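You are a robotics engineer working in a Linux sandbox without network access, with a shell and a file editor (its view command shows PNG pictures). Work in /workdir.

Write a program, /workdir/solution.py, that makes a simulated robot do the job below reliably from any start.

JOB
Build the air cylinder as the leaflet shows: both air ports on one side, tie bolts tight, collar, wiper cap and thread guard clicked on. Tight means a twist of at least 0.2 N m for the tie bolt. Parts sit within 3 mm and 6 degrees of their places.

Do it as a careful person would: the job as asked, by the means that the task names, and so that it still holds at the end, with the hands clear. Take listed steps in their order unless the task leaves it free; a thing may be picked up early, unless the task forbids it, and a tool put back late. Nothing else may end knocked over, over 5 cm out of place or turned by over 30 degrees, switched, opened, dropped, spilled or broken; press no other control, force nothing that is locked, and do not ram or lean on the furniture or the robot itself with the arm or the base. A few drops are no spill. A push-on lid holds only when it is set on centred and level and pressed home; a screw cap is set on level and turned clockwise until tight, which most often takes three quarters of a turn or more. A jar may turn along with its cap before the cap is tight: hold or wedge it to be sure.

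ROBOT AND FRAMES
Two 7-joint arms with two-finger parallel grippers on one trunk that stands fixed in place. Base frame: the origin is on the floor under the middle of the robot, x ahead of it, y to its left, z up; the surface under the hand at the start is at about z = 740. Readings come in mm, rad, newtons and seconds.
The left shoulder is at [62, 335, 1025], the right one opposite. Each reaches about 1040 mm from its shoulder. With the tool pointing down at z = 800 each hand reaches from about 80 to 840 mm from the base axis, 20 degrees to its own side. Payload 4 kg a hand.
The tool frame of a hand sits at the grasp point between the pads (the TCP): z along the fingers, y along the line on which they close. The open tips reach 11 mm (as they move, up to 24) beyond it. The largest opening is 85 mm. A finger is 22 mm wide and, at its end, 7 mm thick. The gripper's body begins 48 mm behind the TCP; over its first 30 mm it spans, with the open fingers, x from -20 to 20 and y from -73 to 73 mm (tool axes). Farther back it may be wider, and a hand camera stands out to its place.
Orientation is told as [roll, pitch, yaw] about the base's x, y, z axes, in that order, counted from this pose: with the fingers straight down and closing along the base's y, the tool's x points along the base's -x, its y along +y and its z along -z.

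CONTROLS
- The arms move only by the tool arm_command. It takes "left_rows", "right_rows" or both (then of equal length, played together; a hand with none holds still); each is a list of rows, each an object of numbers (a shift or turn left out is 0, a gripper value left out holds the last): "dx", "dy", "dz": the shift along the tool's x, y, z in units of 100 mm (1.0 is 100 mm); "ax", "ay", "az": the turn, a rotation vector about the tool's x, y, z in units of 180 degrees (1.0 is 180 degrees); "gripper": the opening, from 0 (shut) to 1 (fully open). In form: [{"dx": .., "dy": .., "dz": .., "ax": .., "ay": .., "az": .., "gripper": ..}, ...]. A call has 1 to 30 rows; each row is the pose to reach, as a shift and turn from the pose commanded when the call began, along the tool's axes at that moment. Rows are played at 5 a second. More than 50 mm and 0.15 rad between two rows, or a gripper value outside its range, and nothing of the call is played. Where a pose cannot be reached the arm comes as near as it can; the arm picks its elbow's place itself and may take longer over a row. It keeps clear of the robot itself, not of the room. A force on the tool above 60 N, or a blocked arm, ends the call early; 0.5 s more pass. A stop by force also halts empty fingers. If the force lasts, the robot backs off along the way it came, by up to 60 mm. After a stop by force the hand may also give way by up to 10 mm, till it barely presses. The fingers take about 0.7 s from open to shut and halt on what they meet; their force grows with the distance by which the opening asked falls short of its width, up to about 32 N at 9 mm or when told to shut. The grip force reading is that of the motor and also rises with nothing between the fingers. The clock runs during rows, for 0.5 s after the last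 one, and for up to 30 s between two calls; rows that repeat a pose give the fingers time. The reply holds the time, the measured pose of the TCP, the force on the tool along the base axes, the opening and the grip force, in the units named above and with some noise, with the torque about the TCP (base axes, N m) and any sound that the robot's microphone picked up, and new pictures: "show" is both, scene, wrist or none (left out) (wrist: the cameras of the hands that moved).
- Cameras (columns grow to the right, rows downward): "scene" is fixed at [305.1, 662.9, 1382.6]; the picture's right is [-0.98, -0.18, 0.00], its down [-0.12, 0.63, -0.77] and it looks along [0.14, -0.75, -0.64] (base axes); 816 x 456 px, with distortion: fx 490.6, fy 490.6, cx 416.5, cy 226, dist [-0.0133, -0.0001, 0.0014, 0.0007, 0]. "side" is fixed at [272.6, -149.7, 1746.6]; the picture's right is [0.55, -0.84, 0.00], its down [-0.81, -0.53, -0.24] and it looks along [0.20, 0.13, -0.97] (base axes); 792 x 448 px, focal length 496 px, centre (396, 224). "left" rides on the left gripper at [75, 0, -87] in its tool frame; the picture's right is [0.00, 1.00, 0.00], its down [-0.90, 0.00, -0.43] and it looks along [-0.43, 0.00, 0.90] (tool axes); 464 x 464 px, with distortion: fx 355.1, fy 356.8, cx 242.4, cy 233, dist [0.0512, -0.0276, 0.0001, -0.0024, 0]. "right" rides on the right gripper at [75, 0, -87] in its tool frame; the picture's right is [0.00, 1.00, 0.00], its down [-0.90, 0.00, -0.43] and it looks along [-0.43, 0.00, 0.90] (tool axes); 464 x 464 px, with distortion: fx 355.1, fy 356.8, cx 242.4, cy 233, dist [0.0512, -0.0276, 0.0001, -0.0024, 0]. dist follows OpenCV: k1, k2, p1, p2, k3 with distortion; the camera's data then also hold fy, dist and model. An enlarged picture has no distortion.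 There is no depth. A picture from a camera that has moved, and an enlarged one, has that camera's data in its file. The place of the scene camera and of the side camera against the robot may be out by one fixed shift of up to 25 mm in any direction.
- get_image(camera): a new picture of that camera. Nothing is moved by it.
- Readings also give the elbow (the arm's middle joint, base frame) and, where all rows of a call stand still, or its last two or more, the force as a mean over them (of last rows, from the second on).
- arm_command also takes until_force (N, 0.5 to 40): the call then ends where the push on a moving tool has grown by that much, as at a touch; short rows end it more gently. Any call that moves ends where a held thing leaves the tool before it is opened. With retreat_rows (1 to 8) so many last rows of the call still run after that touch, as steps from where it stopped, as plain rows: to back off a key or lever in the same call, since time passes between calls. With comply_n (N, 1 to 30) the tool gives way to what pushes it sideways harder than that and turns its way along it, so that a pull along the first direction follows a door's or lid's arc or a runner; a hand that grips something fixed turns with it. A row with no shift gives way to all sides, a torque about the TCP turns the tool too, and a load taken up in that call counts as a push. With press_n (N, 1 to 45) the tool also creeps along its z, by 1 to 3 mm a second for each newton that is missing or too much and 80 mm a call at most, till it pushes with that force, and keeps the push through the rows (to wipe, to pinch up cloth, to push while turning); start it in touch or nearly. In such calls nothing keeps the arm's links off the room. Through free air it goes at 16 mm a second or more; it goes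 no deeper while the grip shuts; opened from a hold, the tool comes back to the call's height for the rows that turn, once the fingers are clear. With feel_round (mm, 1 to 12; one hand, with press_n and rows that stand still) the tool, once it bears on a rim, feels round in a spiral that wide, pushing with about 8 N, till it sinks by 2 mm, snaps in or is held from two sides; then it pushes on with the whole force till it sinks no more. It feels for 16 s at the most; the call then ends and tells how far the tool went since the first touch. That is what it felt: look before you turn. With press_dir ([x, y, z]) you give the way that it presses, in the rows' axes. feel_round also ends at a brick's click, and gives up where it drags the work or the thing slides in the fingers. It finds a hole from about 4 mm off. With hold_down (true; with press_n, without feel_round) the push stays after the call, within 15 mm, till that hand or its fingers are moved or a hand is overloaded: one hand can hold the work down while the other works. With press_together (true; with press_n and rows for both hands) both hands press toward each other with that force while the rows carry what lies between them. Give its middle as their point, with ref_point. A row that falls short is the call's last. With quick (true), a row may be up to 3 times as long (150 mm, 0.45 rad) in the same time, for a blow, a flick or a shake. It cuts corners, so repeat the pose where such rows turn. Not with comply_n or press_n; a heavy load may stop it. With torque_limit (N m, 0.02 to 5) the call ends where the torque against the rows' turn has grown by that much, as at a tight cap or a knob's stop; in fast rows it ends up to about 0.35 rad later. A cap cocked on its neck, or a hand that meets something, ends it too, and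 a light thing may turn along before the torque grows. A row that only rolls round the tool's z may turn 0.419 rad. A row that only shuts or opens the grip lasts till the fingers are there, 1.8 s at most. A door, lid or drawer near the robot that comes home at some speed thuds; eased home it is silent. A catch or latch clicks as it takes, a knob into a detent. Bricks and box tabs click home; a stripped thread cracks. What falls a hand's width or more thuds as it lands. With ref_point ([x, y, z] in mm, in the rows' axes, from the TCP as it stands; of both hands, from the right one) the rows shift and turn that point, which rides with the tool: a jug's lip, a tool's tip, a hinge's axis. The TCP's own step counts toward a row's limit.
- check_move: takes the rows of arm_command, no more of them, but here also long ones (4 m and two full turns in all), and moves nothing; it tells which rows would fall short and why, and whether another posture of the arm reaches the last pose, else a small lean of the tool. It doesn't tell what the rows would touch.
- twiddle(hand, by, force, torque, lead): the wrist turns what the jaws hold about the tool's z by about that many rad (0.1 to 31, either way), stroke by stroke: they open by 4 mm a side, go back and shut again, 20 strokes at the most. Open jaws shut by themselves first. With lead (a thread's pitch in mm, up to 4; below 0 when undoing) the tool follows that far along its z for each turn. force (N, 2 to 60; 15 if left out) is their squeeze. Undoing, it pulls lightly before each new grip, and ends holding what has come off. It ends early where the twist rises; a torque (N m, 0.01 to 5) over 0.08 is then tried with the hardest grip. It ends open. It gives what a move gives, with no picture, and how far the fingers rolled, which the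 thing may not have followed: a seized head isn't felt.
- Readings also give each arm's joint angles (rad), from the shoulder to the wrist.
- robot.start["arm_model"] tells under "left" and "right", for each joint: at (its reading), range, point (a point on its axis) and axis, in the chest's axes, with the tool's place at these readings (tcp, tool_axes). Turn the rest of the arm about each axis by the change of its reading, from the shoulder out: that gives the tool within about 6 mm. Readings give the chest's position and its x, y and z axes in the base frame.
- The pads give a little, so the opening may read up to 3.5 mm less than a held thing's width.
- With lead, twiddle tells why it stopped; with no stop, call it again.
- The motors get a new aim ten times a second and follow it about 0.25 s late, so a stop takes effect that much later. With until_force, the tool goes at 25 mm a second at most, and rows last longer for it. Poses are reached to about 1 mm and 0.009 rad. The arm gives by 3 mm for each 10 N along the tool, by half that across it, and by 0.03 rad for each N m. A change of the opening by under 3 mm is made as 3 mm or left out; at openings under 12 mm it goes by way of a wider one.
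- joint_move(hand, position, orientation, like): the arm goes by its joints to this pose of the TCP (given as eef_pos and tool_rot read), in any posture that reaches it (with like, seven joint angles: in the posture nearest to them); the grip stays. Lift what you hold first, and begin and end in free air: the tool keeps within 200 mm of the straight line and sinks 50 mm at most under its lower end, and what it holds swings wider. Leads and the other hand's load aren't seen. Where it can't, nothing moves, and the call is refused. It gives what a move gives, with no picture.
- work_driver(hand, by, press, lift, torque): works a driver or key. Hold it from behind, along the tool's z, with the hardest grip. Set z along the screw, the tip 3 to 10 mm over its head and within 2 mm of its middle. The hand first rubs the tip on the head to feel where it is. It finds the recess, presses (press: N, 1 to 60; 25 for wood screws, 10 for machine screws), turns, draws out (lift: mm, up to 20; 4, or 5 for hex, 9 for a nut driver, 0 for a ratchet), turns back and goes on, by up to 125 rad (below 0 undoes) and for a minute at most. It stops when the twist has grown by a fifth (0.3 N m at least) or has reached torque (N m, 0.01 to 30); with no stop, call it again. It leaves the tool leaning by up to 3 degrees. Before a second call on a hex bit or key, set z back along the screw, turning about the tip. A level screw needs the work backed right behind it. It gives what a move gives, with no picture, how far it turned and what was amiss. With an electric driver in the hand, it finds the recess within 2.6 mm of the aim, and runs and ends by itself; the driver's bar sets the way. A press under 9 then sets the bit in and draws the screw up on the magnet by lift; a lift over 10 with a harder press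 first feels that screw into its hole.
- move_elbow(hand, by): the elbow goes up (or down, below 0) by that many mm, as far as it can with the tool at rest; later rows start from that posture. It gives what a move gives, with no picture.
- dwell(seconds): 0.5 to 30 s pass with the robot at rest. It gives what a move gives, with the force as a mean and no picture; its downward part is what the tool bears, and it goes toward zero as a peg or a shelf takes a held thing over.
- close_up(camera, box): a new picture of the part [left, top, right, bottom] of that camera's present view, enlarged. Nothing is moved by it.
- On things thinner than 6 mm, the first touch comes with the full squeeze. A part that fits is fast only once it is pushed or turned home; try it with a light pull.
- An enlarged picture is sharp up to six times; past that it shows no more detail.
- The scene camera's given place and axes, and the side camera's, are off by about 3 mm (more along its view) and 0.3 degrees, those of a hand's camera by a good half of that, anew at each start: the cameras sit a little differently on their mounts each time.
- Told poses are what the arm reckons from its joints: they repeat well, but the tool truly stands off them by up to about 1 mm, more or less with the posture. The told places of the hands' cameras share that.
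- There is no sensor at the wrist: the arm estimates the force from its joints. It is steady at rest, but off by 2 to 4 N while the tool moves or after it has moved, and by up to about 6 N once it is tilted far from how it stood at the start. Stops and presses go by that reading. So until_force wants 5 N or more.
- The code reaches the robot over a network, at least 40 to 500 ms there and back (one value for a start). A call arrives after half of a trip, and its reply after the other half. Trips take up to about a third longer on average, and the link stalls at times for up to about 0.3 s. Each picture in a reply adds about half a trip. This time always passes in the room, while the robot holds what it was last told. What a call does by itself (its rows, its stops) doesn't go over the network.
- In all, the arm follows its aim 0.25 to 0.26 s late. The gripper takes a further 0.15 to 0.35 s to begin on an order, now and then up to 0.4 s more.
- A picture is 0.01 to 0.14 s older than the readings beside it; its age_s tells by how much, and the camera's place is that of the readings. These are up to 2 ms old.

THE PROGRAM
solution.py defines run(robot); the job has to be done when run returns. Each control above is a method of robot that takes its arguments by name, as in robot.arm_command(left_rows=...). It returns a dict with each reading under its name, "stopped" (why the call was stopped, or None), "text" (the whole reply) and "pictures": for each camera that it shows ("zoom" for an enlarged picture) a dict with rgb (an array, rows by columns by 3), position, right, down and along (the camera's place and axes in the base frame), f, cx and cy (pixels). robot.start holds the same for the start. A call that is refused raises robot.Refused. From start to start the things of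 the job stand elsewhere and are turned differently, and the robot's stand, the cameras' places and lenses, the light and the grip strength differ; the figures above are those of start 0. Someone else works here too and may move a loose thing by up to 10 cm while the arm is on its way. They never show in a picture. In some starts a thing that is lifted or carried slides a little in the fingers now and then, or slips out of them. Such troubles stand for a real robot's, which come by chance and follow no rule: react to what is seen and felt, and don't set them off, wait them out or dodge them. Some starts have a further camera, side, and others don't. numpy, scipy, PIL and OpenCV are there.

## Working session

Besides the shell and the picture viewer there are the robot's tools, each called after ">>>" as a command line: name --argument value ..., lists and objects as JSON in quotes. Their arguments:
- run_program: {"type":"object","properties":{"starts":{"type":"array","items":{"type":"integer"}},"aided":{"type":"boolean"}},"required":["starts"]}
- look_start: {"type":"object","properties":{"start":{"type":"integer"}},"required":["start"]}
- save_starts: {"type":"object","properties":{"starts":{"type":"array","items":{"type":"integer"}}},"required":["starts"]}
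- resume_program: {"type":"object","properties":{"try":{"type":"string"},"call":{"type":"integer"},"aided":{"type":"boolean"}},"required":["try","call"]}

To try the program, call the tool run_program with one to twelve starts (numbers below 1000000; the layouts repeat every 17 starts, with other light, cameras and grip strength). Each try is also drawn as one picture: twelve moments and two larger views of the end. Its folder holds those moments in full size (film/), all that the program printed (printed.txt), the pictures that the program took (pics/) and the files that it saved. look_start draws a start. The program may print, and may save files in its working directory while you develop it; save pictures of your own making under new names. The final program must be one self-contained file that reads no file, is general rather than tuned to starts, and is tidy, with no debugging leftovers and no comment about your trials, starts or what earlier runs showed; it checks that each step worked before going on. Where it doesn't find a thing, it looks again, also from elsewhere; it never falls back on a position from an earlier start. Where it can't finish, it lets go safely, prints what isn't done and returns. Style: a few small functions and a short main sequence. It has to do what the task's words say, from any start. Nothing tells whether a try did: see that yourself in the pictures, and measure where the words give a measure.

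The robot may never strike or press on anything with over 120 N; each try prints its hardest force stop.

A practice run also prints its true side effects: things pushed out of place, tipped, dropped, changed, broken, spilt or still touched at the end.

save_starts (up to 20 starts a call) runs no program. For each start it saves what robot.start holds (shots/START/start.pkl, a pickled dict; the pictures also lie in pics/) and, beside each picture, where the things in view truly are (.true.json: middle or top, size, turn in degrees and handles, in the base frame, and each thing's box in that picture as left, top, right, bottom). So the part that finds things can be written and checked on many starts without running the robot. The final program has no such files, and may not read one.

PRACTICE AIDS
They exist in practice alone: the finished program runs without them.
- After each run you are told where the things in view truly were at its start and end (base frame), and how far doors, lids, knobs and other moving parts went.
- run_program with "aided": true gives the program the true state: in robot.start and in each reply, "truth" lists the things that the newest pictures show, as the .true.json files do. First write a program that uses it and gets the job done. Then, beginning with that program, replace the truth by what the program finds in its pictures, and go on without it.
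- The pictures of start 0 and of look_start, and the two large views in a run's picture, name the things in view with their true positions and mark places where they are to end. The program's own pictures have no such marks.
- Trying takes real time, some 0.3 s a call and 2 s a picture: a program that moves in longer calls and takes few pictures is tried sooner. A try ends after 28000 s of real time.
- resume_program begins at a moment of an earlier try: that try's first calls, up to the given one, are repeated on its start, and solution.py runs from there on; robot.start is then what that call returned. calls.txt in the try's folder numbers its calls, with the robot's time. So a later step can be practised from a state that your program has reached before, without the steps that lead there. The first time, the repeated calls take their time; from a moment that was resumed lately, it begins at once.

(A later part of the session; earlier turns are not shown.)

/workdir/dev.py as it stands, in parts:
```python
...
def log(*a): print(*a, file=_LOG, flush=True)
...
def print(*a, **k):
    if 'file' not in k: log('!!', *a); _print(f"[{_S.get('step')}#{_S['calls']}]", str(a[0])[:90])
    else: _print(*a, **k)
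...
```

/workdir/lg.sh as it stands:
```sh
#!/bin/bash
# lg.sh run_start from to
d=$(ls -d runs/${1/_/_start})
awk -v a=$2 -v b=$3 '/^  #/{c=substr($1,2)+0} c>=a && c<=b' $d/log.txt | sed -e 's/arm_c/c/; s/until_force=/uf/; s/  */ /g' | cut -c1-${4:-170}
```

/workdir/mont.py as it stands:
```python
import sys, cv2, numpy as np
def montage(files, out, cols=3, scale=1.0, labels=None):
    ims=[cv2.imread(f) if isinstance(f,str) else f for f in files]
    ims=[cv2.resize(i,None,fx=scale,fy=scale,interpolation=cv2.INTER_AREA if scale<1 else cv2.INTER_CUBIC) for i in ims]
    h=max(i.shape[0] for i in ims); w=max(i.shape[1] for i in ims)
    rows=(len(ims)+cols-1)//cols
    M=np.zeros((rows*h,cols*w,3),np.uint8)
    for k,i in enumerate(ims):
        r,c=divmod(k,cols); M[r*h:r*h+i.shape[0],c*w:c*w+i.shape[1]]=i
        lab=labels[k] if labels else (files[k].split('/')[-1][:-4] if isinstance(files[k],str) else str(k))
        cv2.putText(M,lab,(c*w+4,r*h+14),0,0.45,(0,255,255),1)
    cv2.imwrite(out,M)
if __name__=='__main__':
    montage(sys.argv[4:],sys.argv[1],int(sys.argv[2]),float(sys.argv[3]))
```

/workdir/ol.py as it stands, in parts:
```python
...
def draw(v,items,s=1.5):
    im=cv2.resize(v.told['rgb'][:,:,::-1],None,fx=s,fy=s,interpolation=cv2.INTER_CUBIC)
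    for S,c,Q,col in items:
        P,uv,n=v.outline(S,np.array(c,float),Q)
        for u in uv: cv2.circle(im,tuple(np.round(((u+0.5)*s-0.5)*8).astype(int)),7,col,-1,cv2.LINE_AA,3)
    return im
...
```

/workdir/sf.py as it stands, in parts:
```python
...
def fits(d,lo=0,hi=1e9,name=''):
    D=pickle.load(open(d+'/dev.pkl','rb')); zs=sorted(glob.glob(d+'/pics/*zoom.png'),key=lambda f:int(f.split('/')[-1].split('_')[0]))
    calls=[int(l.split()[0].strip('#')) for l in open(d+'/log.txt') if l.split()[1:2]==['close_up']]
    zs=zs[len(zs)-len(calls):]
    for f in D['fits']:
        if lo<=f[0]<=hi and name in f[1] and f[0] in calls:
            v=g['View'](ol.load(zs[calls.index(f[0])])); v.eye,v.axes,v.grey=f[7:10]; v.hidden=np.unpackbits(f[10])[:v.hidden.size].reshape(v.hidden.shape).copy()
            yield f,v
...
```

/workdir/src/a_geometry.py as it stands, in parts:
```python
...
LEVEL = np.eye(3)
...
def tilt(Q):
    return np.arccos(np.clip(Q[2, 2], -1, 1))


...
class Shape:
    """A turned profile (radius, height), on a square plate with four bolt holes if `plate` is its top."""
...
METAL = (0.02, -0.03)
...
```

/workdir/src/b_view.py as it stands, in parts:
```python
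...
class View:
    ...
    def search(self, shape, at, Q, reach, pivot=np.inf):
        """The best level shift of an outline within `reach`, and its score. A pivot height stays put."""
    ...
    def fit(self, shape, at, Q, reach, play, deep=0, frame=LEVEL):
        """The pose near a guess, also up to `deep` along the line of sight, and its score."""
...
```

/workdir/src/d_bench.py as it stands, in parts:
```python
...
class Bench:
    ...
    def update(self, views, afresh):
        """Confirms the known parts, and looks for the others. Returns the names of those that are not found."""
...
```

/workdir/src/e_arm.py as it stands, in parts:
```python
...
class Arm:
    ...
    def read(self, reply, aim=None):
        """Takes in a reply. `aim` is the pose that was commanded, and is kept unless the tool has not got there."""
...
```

```bash
cd /workdir; grep -n "pick tie bolt\|^!!" runs/035_start39/log.txt runs/033_start3[67]/log.txt | cut -c10-150 | tail -62
```

```text
start39/log.txt:592:!! Trouble: the head slipped out of the fingers
start39/log.txt:648:!! Trouble: the head slipped out of the fingers
start39/log.txt:728:>> pick tie bolt [ 715.39 -327.49  745.  ] right cost 1.2 lean 0.3 rise 0
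start39/log.txt:764:>> pick tie bolt [ 713.71 -159.5   745.  ] right cost 1.8 lean 0.45 rise 0
start39/log.txt:801:!! Trouble: the right hand falls short of its goal
start39/log.txt:849:>> pick tie bolt [ 716.74 -162.85  747.2 ] right cost 1.6 lean 0.45 rise 0
start39/log.txt:904:>> pick tie bolt [ 714.83 -271.49  745.  ] right cost 2.4 lean 0.6 rise 0
start39/log.txt:954:!! Trouble: the tie bolt does not go in
start39/log.txt:1000:>> pick tie bolt [ 716.55 -275.29  746.85] right cost 2.2 lean 0.45 rise 0
start39/log.txt:1005:!! Trouble: the tie bolt is not where it was
start39/log.txt:1043:>> pick tie bolt [ 716.55 -275.29  746.85] right cost 2.2 lean 0.45 rise 0
start39/log.txt:1048:!! Trouble: the tie bolt is not where it was
start39/log.txt:1086:>> pick tie bolt [ 716.55 -275.29  746.85] right cost 2.2 lean 0.45 rise 0
start39/log.txt:1091:!! Trouble: the tie bolt is not where it was
start39/log.txt:1129:>> pick tie bolt [ 716.55 -275.29  746.85] right cost 2.2 lean 0.45 rise 0
start39/log.txt:1134:!! Trouble: the tie bolt is not where it was
start39/log.txt:1172:>> pick tie bolt [ 716.55 -275.29  746.85] right cost 2.2 lean 0.45 rise 0
start39/log.txt:1177:!! Trouble: the tie bolt is not where it was
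start39/log.txt:1215:>> pick tie bolt [ 716.55 -275.29  746.85] right cost 2.2 lean 0.45 rise 0
start39/log.txt:1220:!! Trouble: the tie bolt is not where it was
start39/log.txt:1258:>> pick tie bolt [ 716.55 -275.29  746.85] right cost 2.2 lean 0.45 rise 0
start39/log.txt:1263:!! Trouble: the tie bolt is not where it was
start39/log.txt:1264:!! Not done: set in tie bolt 3; set in tie bolt 4; tighten the tie bolts; mount the guide bush; mount the wiper cap; mou
start36/log.txt:670:>> pick tie bolt [ 667.39 -280.99  745.  ] right cost 1.0 lean 0.15 rise 0
start36/log.txt:688:!! Trouble: the tie bolt is not seen in the fingers
start36/log.txt:741:>> pick tie bolt [ 666.83 -224.99  745.  ] right cost 1.5 lean 0.3 rise 0
start36/log.txt:789:>> pick tie bolt [ 666.27 -168.99  745.  ] right cost 1.0 lean 0.3 rise 0
start36/log.txt:807:!! Trouble: the tie bolt is not seen in the fingers
start36/log.txt:854:>> pick tie bolt [ 665.71 -113.    745.  ] left cost 1.3 lean 0.3 rise 0
start36/log.txt:875:!! Trouble: the tie bolt is not seen in the fingers
start36/log.txt:928:>> pick tie bolt [464.26 -90.97 742.31] right cost 2.2 lean 0.61 rise 0
start36/log.txt:933:!! Trouble: the tie bolt is not where it was
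start36/log.txt:974:>> pick tie bolt [642.08 -19.04 740.42] left cost 0.8 lean 0.28 rise 0
start36/log.txt:983:!! Trouble: the fingers missed the tie bolt
start36/log.txt:1024:>> pick tie bolt [642.2  -23.69 740.83] left cost 0.7 lean 0.23 rise 0
start36/log.txt:1029:!! Trouble: the tie bolt is not where it was
start36/log.txt:1076:>> pick tie bolt [470.6  -76.51 741.39] right cost 3.0 lean 0.63 rise 0
start36/log.txt:1085:!! Trouble: the fingers missed the tie bolt
start36/log.txt:1086:!! Not done: set in tie bolt 2; set in tie bolt 3; set in tie bolt 4; tighten the tie bolts; mount the guide bush; mount
start37/log.txt:622:>> pick tie bolt [ 668.  -204.5  745. ] right cost 0.9 lean 0.0 rise 0
start37/log.txt:643:!! Trouble: the tie bolt is not seen in the fingers
start37/log.txt:688:>> pick tie bolt [ 668.  -260.5  745. ] right cost 0.9 lean 0.0 rise 0
start37/log.txt:709:!! Trouble: the tie bolt is not seen in the fingers
start37/log.txt:754:>> pick tie bolt [ 668.  -372.5  745. ] right cost 0.9 lean 0.0 rise 0
start37/log.txt:775:!! Trouble: the tie bolt is not seen in the fingers
start37/log.txt:820:>> pick tie bolt [ 668.  -316.5  745. ] right cost 0.6 lean 0.15 rise 0
start37/log.txt:838:!! Trouble: the tie bolt is not seen in the fingers
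start37/log.txt:883:>> pick tie bolt [ 689.5  -101.39  743.14] right cost 0.9 lean 0.45 rise 0
start37/log.txt:888:!! Trouble: the tie bolt is not where it was
start37/log.txt:927:>> pick tie bolt [ 643.2  -102.73  741.47] right cost 1.3 lean 0.15 rise 0
start37/log.txt:932:!! Trouble: the tie bolt is not where it was
start37/log.txt:933:!! Not done: set in tie bolt 1; set in tie bolt 2; set in tie bolt 3; set in tie bolt 4; tighten the tie bolts; mount the
```

```bash
cd /workdir; cat > /tmp/a.py <<'E'
import sys,re
sys.path.insert(0,'/workdir')
out=[]
for d in ('035_start38','033_start36','033_start37'):
    L=open(f'runs/{d}/log.txt').read().split('\n')
    for i,l in enumerate(L):
        m=re.match(r'>> pick tie bolt \[(.*?)\]',l)
        if m and float(m.group(1).split()[2])<744.5:
            c=[x for x in L[i:i+12] if 'close_up' in x][0].split()[0][1:]; out.append(f"{d.replace('start','')}:{c}")
print(' '.join(out[:3]+out[4:5]+out[8:]))
E
python3 sf.py $(python3 /tmp/a.py)
```

```text
10
```

View /workdir/m1.png

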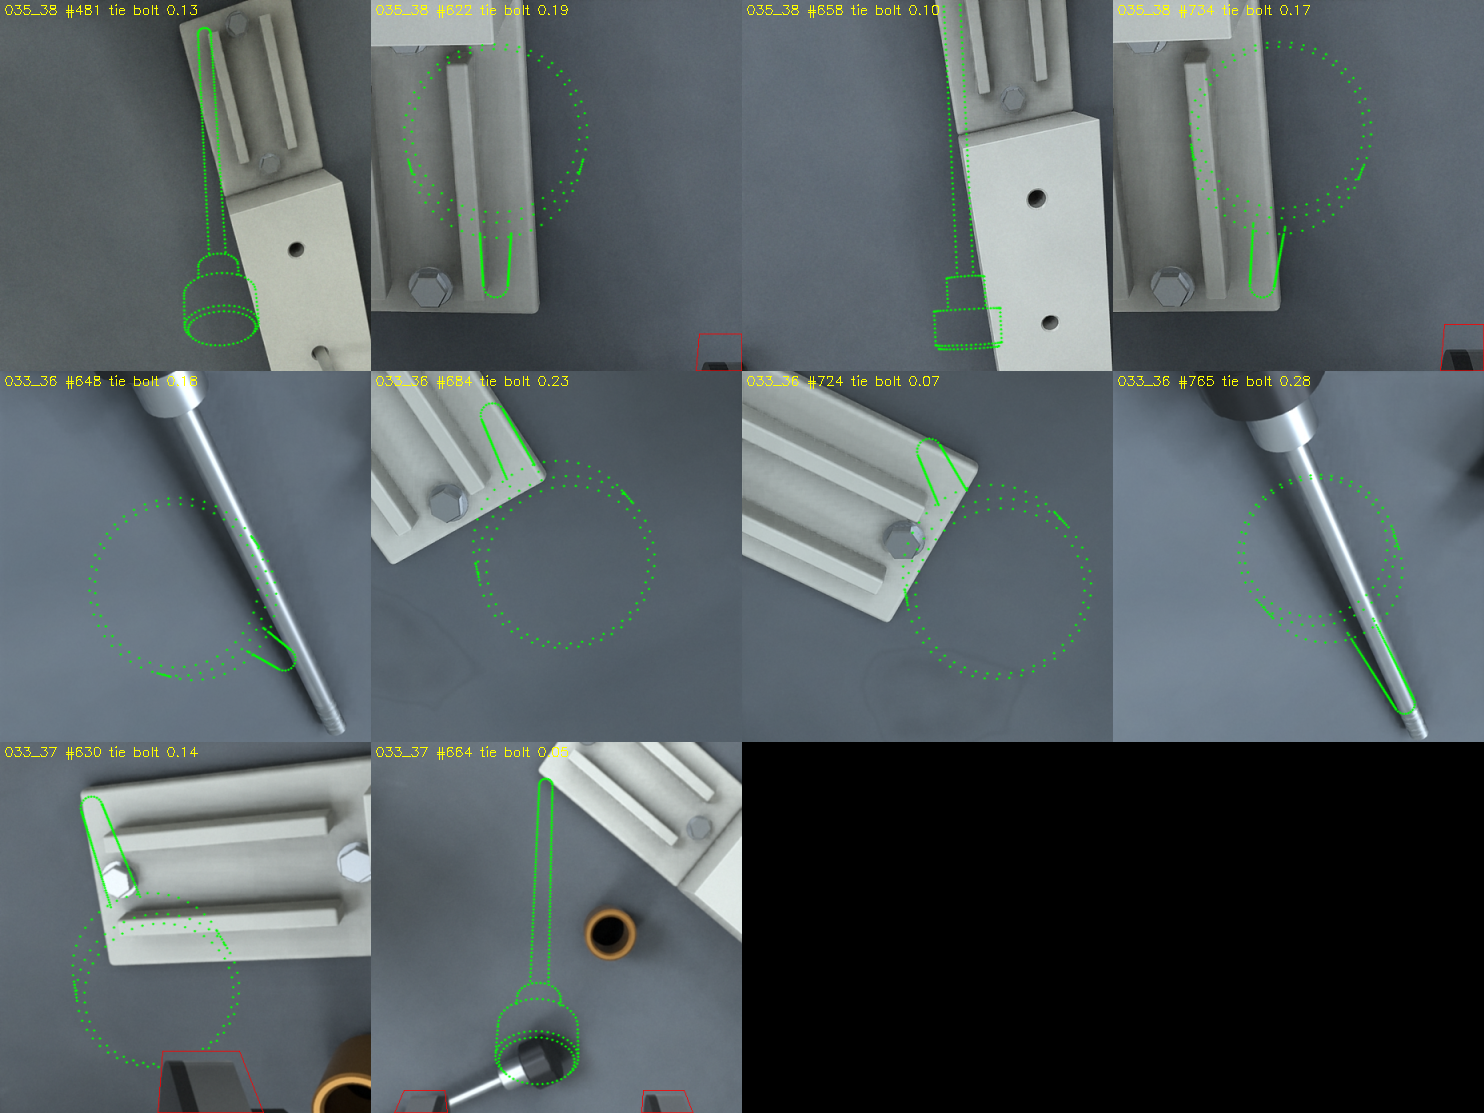

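```bash
cd /workdir; cat > slips.py <<'E'
import glob,re,sys
for d in sorted(glob.glob('runs/*')):
    if int(d[5:8])<int(sys.argv[1]): continue
    try: L=open(d+'/log.txt').read().split('\n')
    except: continue
    for i,l in enumerate(L):
        if 'slipped' in l and l.startswith('!!'):
            j=max(k for k in range(i) if L[k].startswith('>> pick')); calls=[x for x in L[j:i] if x.startswith('  #') and ' p[' in x]
            name=l.split('the ')[1].split(' slipped')[0]
            P=lambda x:[float(v) for v in re.search(r'p\[(.*?)\]',x).group(1).split(',')]; T=lambda x:float(re.search(r' t([\d.]+)',x).group(1))
            g=[k for k,x in enumerate(calls) if 'until_force=6' in x][0]+1
            s=[x for x in L[i:] if x.startswith('<< survey')][:1]
            found=s and [p for p in s[0].split('; ') if name in p]
            print(d[5:],name,'from',P(calls[g]),'at',P(calls[-2]),f'dt {T(calls[-2])-T(calls[g]):.1f}',calls[-2].split()[1],'thud' if 'thud' in ''.join(calls[-3:]) else '', '->',s and s[0].split('rack')[0][10:],found and found[-1][-32:])
E
python3 slips.py 27
```

```text
027_start34 barrel seal from [551.6, -16.8, 778.9] at [551.6, -16.8, 778.9] dt 0.0 arm_c  -> missing ['barrel seal']  740.] base [448. 131. 740.] 0.00
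032_start35 guide ring from [445.0, -113.5, 765.2] at [373.8, -179.6, 957.8] dt 10.6 joint thud -> missing []  de ring [ 375. -187.  740.] 0.00
032_start35 magnet ring from [432.2, 180.1, 765.2] at [432.5, 180.0, 785.1] dt 1.7 arm_c  -> missing []  agnet ring [426. 170. 740.] 0.00
032_start35 stepped seal from [585.6, 155.8, 767.9] at [450.1, 56.1, 986.5] dt 24.4 arm_c thud -> missing ['stepped seal']  740.] base [450.  55. 740.] 0.00
033_start35 magnet ring from [350.4, 183.4, 765.1] at [350.2, 183.9, 910.4] dt 4.8 arm_c  -> missing []  agnet ring [343. 179. 740.] 0.00
033_start35 magnet ring from [350.0, 183.8, 764.9] at [348.1, 184.0, 933.2] dt 15.2 arm_c thud -> [] []
035_start39 head from [849.1, -357.5, 794.0] at [849.6, -357.7, 813.9] dt 2.0 arm_c  -> missing []  head [ 854. -356.  740.] 0.00
035_start39 head from [849.5, -358.0, 794.2] at [824.6, -256.4, 1016.1] dt 7.6 joint thud -> missing []  head [ 831. -263.  740.] 0.00
035_start40 base from [622.8, -230.5, 769.6] at [622.8, -231.2, 961.3] dt 6.5 arm_c thud -> missing []   ] base [ 622. -231.  740.] 0.00
035_start40 base from [622.2, -229.6, 769.2] at [623.3, -230.8, 790.8] dt 2.0 arm_c  -> missing []   ] base [ 622. -230.  740.] 0.00
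035_start40 barrel from [738.3, 298.6, 844.3] at [718.9, 267.1, 1070.1] dt 11.3 joint thud -> [] []
```

```bash
cd /workdir; cat > slides.py <<'E'
import glob,re,sys
for d in sorted(glob.glob('runs/*')):
    if int(d[5:8])<int(sys.argv[1]): continue
    try: L=open(d+'/log.txt').read().split('\n')
    except: continue
    out=[];first=False
    for i,l in enumerate(L):
        if l.startswith('>> pick'): first=True
        if l.startswith('>> measure_load') and first and 'fit' in L[i+2]:
            first=False
            m=re.search(r'fit (.*?) \[.*?moved \[(.*?)\] rot \[(.*?)\]',L[i+2]); mv=[float(x) for x in m.group(2).split()]; r=[float(x) for x in m.group(3).split()]
            out.append(f"{m.group(1).split()[0][:4]}:{mv[2]:.0f}/{(mv[0]**2+mv[1]**2)**.5:.0f}/{(r[0]**2+r[1]**2)**.5:.0f}")
    print(d[5:],' '.join(out))
E
python3 slides.py 32; ./lg.sh 035_39 395 412 150; ./lg.sh 035_39 440 460 150 | head -24
```

```text
032_start34 barr:0/1/0 bump:-2/2/1 pist:2/0/1 pist:0/1/0
032_start35 barr:0/0/0 barr:1/0/0 bump:-0/1/0 pist:2/0/0 pist:0/0/1 guid:-0/1/1 magn:0/1/0 pist:0/1/0 pist:0/0/0 coll:-2/3/2 barr:0/0/0 step:-0/1/2
032_start36 barr:1/1/1 bump:1/1/0 pist:4/0/0
032_start37 barr:1/1/1 bump:-2/2/1
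033_start34 barr:0/1/1 bump:0/0/0
033_start35 barr:1/0/0 bump:-0/0/0 pist:2/0/0 pist:-1/0/0 pist:0/0/0 guid:0/1/0 magn:0/0/0 magn:0/1/0 magn:-0/0/0 magn:-0/0/3
033_start36 barr:1/0/1 bump:0/1/0 pist:4/1/0 pist:0/1/0 guid:-1/0/0 magn:0/0/0 pist:0/0/0 pist:0/1/0 coll:-2/2/2 barr:-0/2/0 step:1/1/0 head:-0/0/0 tie:1/9/3 tie:0/3/1 tie:-0/3/1 tie:1/4/2
033_start37 barr:0/1/1 bump:-1/1/1 pist:2/0/1 pist:0/1/1 guid:-0/0/0 magn:0/1/0 pist:0/0/1 pist:1/1/1 coll:-1/2/2 barr:1/1/0 step:0/0/0 head:0/0/1 tie:-2/11/4 tie:-2/10/4 tie:-2/11/4 tie:1/6/4
034_start36 pist:-0/1/0
035_start38 barr:1/1/1 bump:-1/1/1 pist:2/1/0 pist:-1/0/0 guid:-0/0/1 magn:0/0/0 pist:-0/0/0 pist:0/0/0 coll:-1/2/1 barr:0/0/0 step:1/1/0 head:0/0/0 tie:0/8/3 tie:-1/2/1 tie:0/9/3 tie:0/2/1
035_start39 barr:1/0/0 bump:-1/0/1 pist:1/4/0 pist:0/0/0 guid:-0/1/0 magn:0/1/0 pist:0/0/0 pist:0/0/0 coll:-1/2/2 barr:1/0/0 step:0/0/0 head:-1/0/1 tie:1/2/1 tie:4/2/0 tie:8/3/0 tie:1/6/2
035_start40 base:-7/0/0 barr:1/1/1 bump:-2/1/1 pist:1/1/1 pist:0/0/0 guid:-0/0/2 magn:-0/0/0 pist:-0/1/1 pist:0/0/1 coll:-1/1/2
035_start41 base:-0/2/0 barr:0/2/0 bump:-1/1/1 pist:2/0/1 pist:0/0/0 guid:-0/0/0 magn:-0/0/0 pist:1/1/0 pist:1/0/0 coll:-1/1/2 barr:1/1/0 step:0/0/0 head:-0/1/0 tie:-0/6/3 tie:-1/8/3 tie:-0/13/5 tie:-0/4/1 tie:-2/10/3
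 #395 c l t1061.9 n4 p[604.4, 69.0, 898.2] F[0.3, 0.6, -1.0] w17.9
 #396 c l t1063.7 n5 p[604.2, 69.0, 923.9] F[-0.8, -0.7, -2.0] w17.9
>> inspect 
 #397 c l t1065.3 n3 p[604.7, 69.2, 971.0] F[-0.5, -1.8, 0.6] w17.9
 #398 joint l t1075.0 n0 p[561.0, 58.0, 980.0] F[0.5, -2.4, -1.5] w17.9
 #399 c l t1077.0 n2 uf12 p[560.9, 58.0, 979.7] F[0.5, -2.6, -1.4] w85.2
 #400 close_up left
 fit base [604.19 69.93 740.64] moved [-0.04 0.63 0.64] rot [ -0. -0. -153.9] score 0.82 col 0.80 vis 0.33
 #401 close_up left
 fit stepped seal [604.1 69.44 869.08] moved [ 0.31 0.21 -0.42] rot [ -0.1 0. -153.9] score 0.71 col 0.97 vis 0.87
<< inspect (array([-0.09, -0.49, 1.08]), array([-0.1, 0. , -0.1]))
 judged 0.63 dz 1.5 col 0.97 vis 0.87
==== step 12 mount ('head', 131) call 401 t 1077.0 real 421
 #402 joint l t1085.5 n0 p[239.7, 330.2, 1120.0] F[1.3, -1.1, -0.1] w85.2
 #403 c l t1086.7 n2 uf12 p[239.7, 330.1, 1120.0] F[1.2, -1.4, 0.0] w85.2
 #404 joint r t1093.4 n0 p[604.4, 25.2, 974.0] F[-1.3, -0.1, 1.5] w85.2
 #405 c r t1098.4 n4 uf12 p[604.2, 24.9, 873.2] F[0.0, -1.0, 1.3] w85.2
 #406 close_up right
 fit base [604.65 69.31 739.94] moved [ 0.46 -0.62 -0.06] rot [ -0. -0. -153.8] score 0.89 col 0.71 vis 0.35
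>> pick head [ 854.37 -356.02 740. ] right cost 2.3 lean 0.3 rise 0
 #407 c r t1100.7 n4 p[604.2, 24.5, 974.0] F[-0.9, 0.8, 0.6] w85.2
 #408 joint r t1107.7 n0 p[849.4, -355.9, 973.7] F[-1.4, 1.2, 1.7] w85.2
 #409 c r t1110.0 n2 uf12 p[849.6, -356.4, 941.3] F[-1.3, -0.2, 2.4] w48.4
 #410 c r t1112.3 n2 uf12 p[849.3, -356.2, 908.6] F[-1.4, 0.1, 1.6] w48.4
 #411 c r t1114.6 n2 uf12 p[848.8, -356.1, 876.2] F[0.7, -0.1, 1.5] w48.4
 #412 c r t1116.9 n2 uf12 p[849.3, -356.8, 843.7] F[-2.2, 1.3, 2.2] w48.4
 #440 c r t1171.0 n2 uf12 p[690.0, -360.0, 1079.3] F[-0.6, -0.1, 0.4] w84.8
 #441 get_image right
 #442 joint r t1174.4 n0 p[419.9, -349.9, 1079.2] F[-0.1, 0.1, 1.4] w84.8
 #443 c r t1175.6 n2 uf12 p[419.9, -349.9, 1079.0] F[0.0, 0.1, 1.4] w84.8
 #444 get_image right
<< survey missing [] rack [713. -88.5 740. ] base [605. 69. 740.] 0.00; barrel seal [605. 69. 774.] 0.00; bumper ring [605. 69. 780.] 0.00; piston rod
>> inspect 
 #445 joint r t1185.4 n0 p[605.2, 23.8, 1000.1] F[0.8, -1.0, 1.6] w84.8
 #446 c r t1186.6 n2 uf12 p[605.3, 23.7, 1000.5] F[1.0, -1.0, 1.7] w84.8
 #447 close_up right
 fit base [605.07 68.96 739.68] moved [ 0.41 -0.34 -0.32] rot [ -0. -0. -153.9] score 0.87 col 0.70 vis 0.35
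 #448 close_up right
 #449 joint r t1200.4 n0 p[562.0, 80.5, 1000.5] F[-0.8, -0.3, 1.0] w84.8
 #450 c r t1201.6 n2 uf12 p[561.9, 80.6, 1000.6] F[-0.8, -0.3, 1.0] w84.8
 #451 close_up right
 fit base [604.43 69.37 740.43] moved [-0.64 0.4 0.43] rot [ -0. 0. -153.8] score 0.79 col 0.69 vis 0.35
 #452 close_up right
<< inspect None
 judged 0.05 dz 18.0 col 0.76 vis 0.88
>> pick head [ 853.59 -356.02 740. ] right cost 1.8 lean 0.45 rise 0
 #453 joint r t1208.9 n0 p[849.1, -357.6, 973.7] F[-0.7, -1.0, 0.6] w84.8
 #454 c r t1215.1 n5 uf12 p[849.0, -357.1, 844.0] F[-1.0, 0.0, -0.2] w48.0
 #455 close_up right
 fit head [ 854. -357.27 739.62] moved [ 0.42 -1.25 -0.38] rot [ -0. -0. 127.6] score 0.75 col 0.98 vis 0.83
```

```bash
cd /workdir; cat > /tmp/k.py <<'E'
import sys; sys.path.insert(0,'/workdir')
from sf import *
globals().update(g)
cases=[]
for d in ('runs/035_start38','runs/035_start39','runs/035_start41','runs/033_start36','runs/033_start37'):
    for f,v in fits(d,0,1e9,'tie bolt'):
        if tilt(f[3])<0.01 and (abs(f[2][2]-745)<0.01 or abs(f[2][2]-770)<2):
            z=745.5 if f[2][2]<750 else 770
            cases.append((f,v,z))
print(len(cases))
def shape(p):
    top,rt,zs,r,zb,rn,zn=p
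    return Shape([(0,zn),(rn,zn),(rn,zb),(r,zb),(r,zs),(rt,top),(0,top)],(0,12,160),METAL)
def score(p,show=False):
    S=shape(p); out=[]; ims=[]
    for f,v,z in cases:
        at,Q,s=v.fit(S,np.r_[f[2][:2],z],LEVEL,5,(2,2,0.01,0,0,0)); out.append(s)
        if show: ims.append(ol.draw(v,[(S,at,Q,(0,255,0))],1.0))
    if show: montage(ims[:12],'m1.png',4,0.75,[f'{c[0][0]} {c[2]} {s:.2f}' for c,s in zip(cases,out)]); print(np.round(out,2))
    return np.mean(out)
p=np.array([160.2,11.7,158.8,12.5,147,7,133.]); best=score(p); print(best)
for step in (0.6,0.3,0.15):
    for k in range(7):
        for sgn in (1,-1):
            while True:
                q=p.copy(); q[k]+=sgn*step*(0.5 if k in(1,3,5) else 1); s=score(q)
                if s>best+1e-4: p,best=q,s
                else: break
    print(p,best,flush=True)
score(p,True)
E
time python3 /tmp/k.py
```

```text
59
0.3134514090092134
[160.8  11.7 159.4  12.5 147.    7.  133. ] 0.32297413502593836
[160.2   11.55 159.4   12.65 147.     7.15 133.  ] 0.3355564715338509
[160.2   11.47 159.1   12.65 147.     7.3  133.  ] 0.3395726578850352
[0.45 0.68 0.54 0.61 0.62 0.01 0.63 0.64 0.59 0.04 0.05 0.05 0.05 0.06 0.04 0.03 0.04 0.54 0.7  0.57 0.05 0.61 0.51 0.04 0.04 0.04 0.04 0.04 0.04 0.04 0.65 0.59 0.51 0.64 0.66 0.64 0.66 0.64 0.66
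 0.53 0.09 0.52 0.68 0.52 0.08 0.6  0.09 0.08 0.09 0.1  0.47 0.13 0.46 0.13 0.48 0.13 0.54 0.13 0.14]
real	1m7.996s
user	1m7.520s
sys	0m0.460s
```

View /workdir/m1.png

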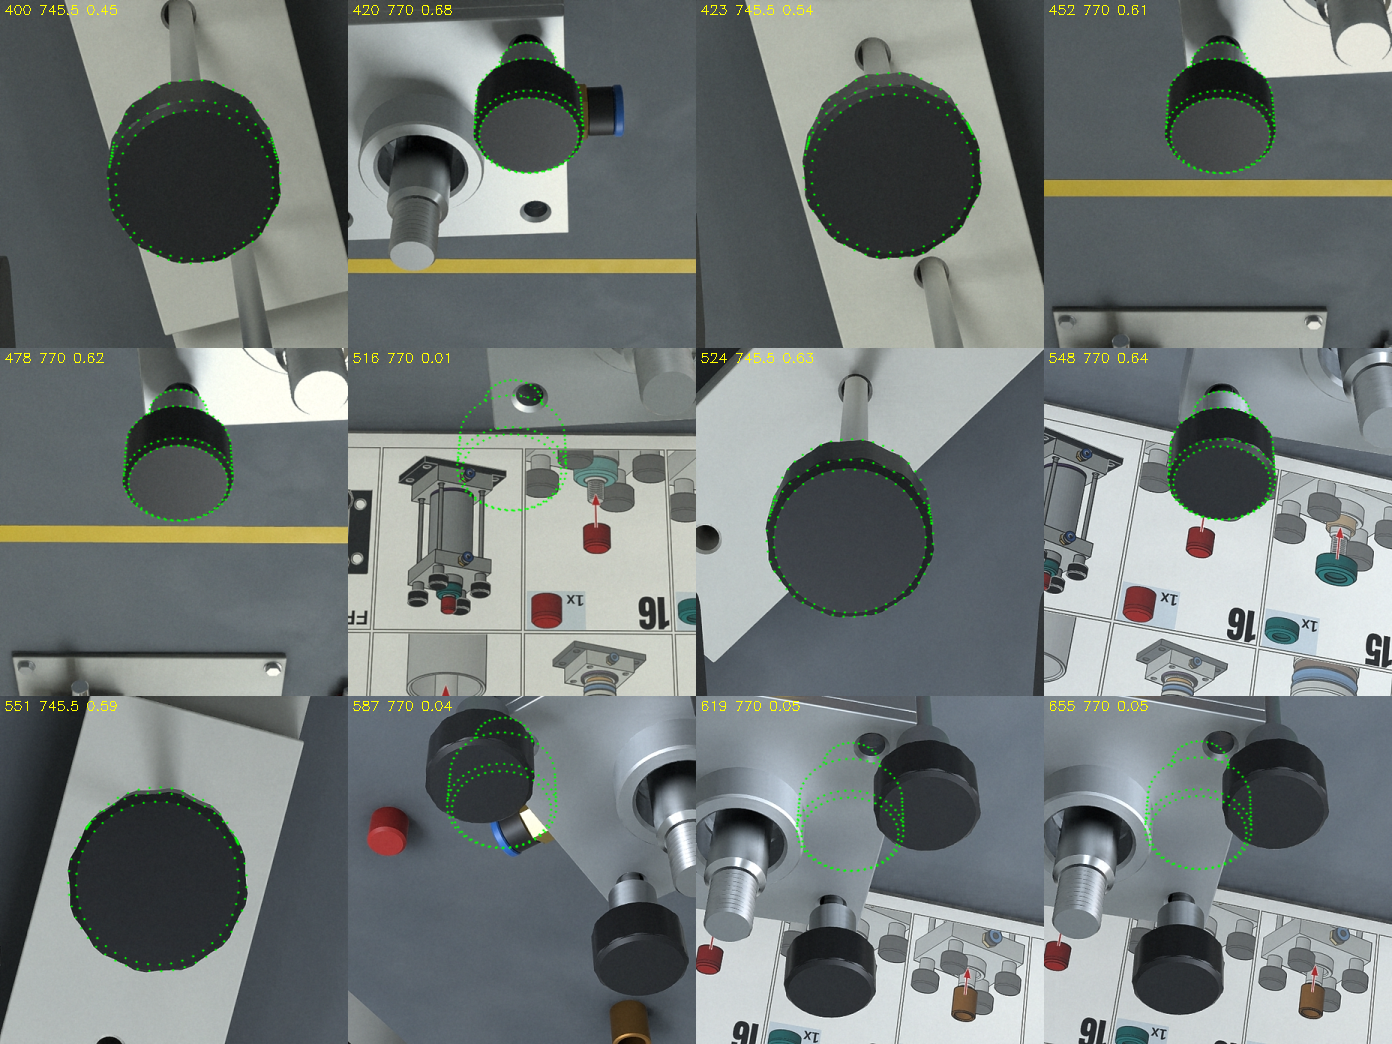

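```bash
cd /workdir; ./lg.sh 035_39 553 572 150; tail -5 runs/035_start40/printed.txt | cut -c1-300; tail -3 runs/035_start40/calls.txt | cut -c1-200; grep "====" runs/035_start40/log.txt | tail -2; grep -c close_up runs/035_start40/log.txt; grep -c get_image runs/035_start40/log.txt; grep -c get_image runs/035_start39/log.txt; nproc; free -g
```

```text
 #553 c r t1444.2 n4 p[712.3, -167.7, 973.2] F[-1.4, -1.1, 2.5] w24.8
>> put goal [618.2 109.15 770. ] entry 897
 #554 c r t1446.2 n6 p[712.2, -167.8, 1136.5] F[-1.0, 0.1, 0.8] w24.8
 #555 joint r t1448.4 n0 p[616.5, 104.4, 1136.4] F[-0.5, 1.1, 2.1] w24.8
 #556 c r t1451.4 n3 uf12 p[616.0, 104.0, 1085.4] F[-1.6, 0.9, 0.6] w24.8
>> measure_load 
 #557 close_up right
 fit tie bolt [619.82 110.99 912.54] moved [1.58 0.75 3.52] rot [-0. -0.2 26.3] score 0.45 col 0.97 vis 0.89
 #558 close_up right
<< load [-67.87 0.69 159.24] world tilt [ 0.5 -0.1 26.3]
 #559 close_up right
 fit head [604.63 68.98 871.62] moved [-0.05 0.04 0.62] rot [ -0. 0. -153.9] score 0.72 col 0.90 vis 0.13
 #560 c r t1454.3 n2 p[614.6, 102.0, 1076.1] F[-0.5, -0.1, 3.0] w24.8
 #561 c r t1456.0 n30 uf6 p[614.7, 102.7, 1075.9] F[-0.2, -0.7, 1.6] w24.8 STOP stopped in row 4 (right hand): the force on the tool changed by as muc
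 #562 c r t1473.4 n9 press_n=8 p[614.5, 103.7, 1072.9] F[-1.0, 0.6, 6.8] w24.8
 #563 c r t1474.8 n30 uf6 p[615.0, 103.3, 1073.6] F[-1.0, -0.7, 4.1] w24.8 STOP stopped in row 3 (right hand): the force on the tool changed by as muc
 #564 c r t1476.2 n3 p[614.7, 103.2, 1080.2] F[-1.7, -0.1, 0.4] w24.8
>> measure_load 
 #565 close_up right
 fit tie bolt [619.52 111.01 914.58] moved [1.35 0.56 7.29] rot [ 0.1 -0.4 26.5] score 0.56 col 0.98 vis 0.85
 #566 close_up right
<< load [-63.91 1.71 153.06] world tilt [ 0.1 -0.3 26.5]
 #567 close_up right
 fit head [604.84 68.45 871.8 ] moved [ 0.17 -0.49 0.8 ] rot [ -0. 0. -155.] score 0.76 col 0.92 vis 0.08
 #568 c r t1479.1 n2 p[614.7, 102.7, 1073.4] F[-0.7, 0.5, 8.3] w24.8
 #569 c r t1480.3 n2 p[614.3, 102.1, 1072.5] F[-0.5, 0.1, 12.9] w24.8
 #570 c r t1481.5 n2 p[614.5, 101.6, 1072.4] F[-0.5, 1.6, 18.1] w24.8
 #571 c r t1482.7 n2 p[614.7, 101.5, 1072.3] F[-0.7, 1.4, 22.5] w24.8
!! Trouble: the right hand falls short of its goal
 #572 c r t1484.3 n3 p[615.5, 101.0, 1105.0] F[-0.6, 0.0, 1.3] w24.8
[3#382] Trouble: the piston rod is not where it was
[3#424] Trouble: the fingers missed the piston rod
[3#466] Trouble: the fingers missed the piston rod
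[3#504] Trouble: the piston rod is not where it was
[10#777] Trouble: the barrel slipped out of the fingers
783 2122.3 s arm_command
784 2122.6 s get_image
785 2127.3 s joint_move
==== step 9 mount ('collar', 98) call 720 t 1947.7 real 788
==== step 10 mount ('barrel', 38) call 759 t 2055.0 real 828
102
69
66
2
               total        used        free      shared  buff/cache   available
Mem:               3           0           3           0           0           3
Swap:              0           0           0
```

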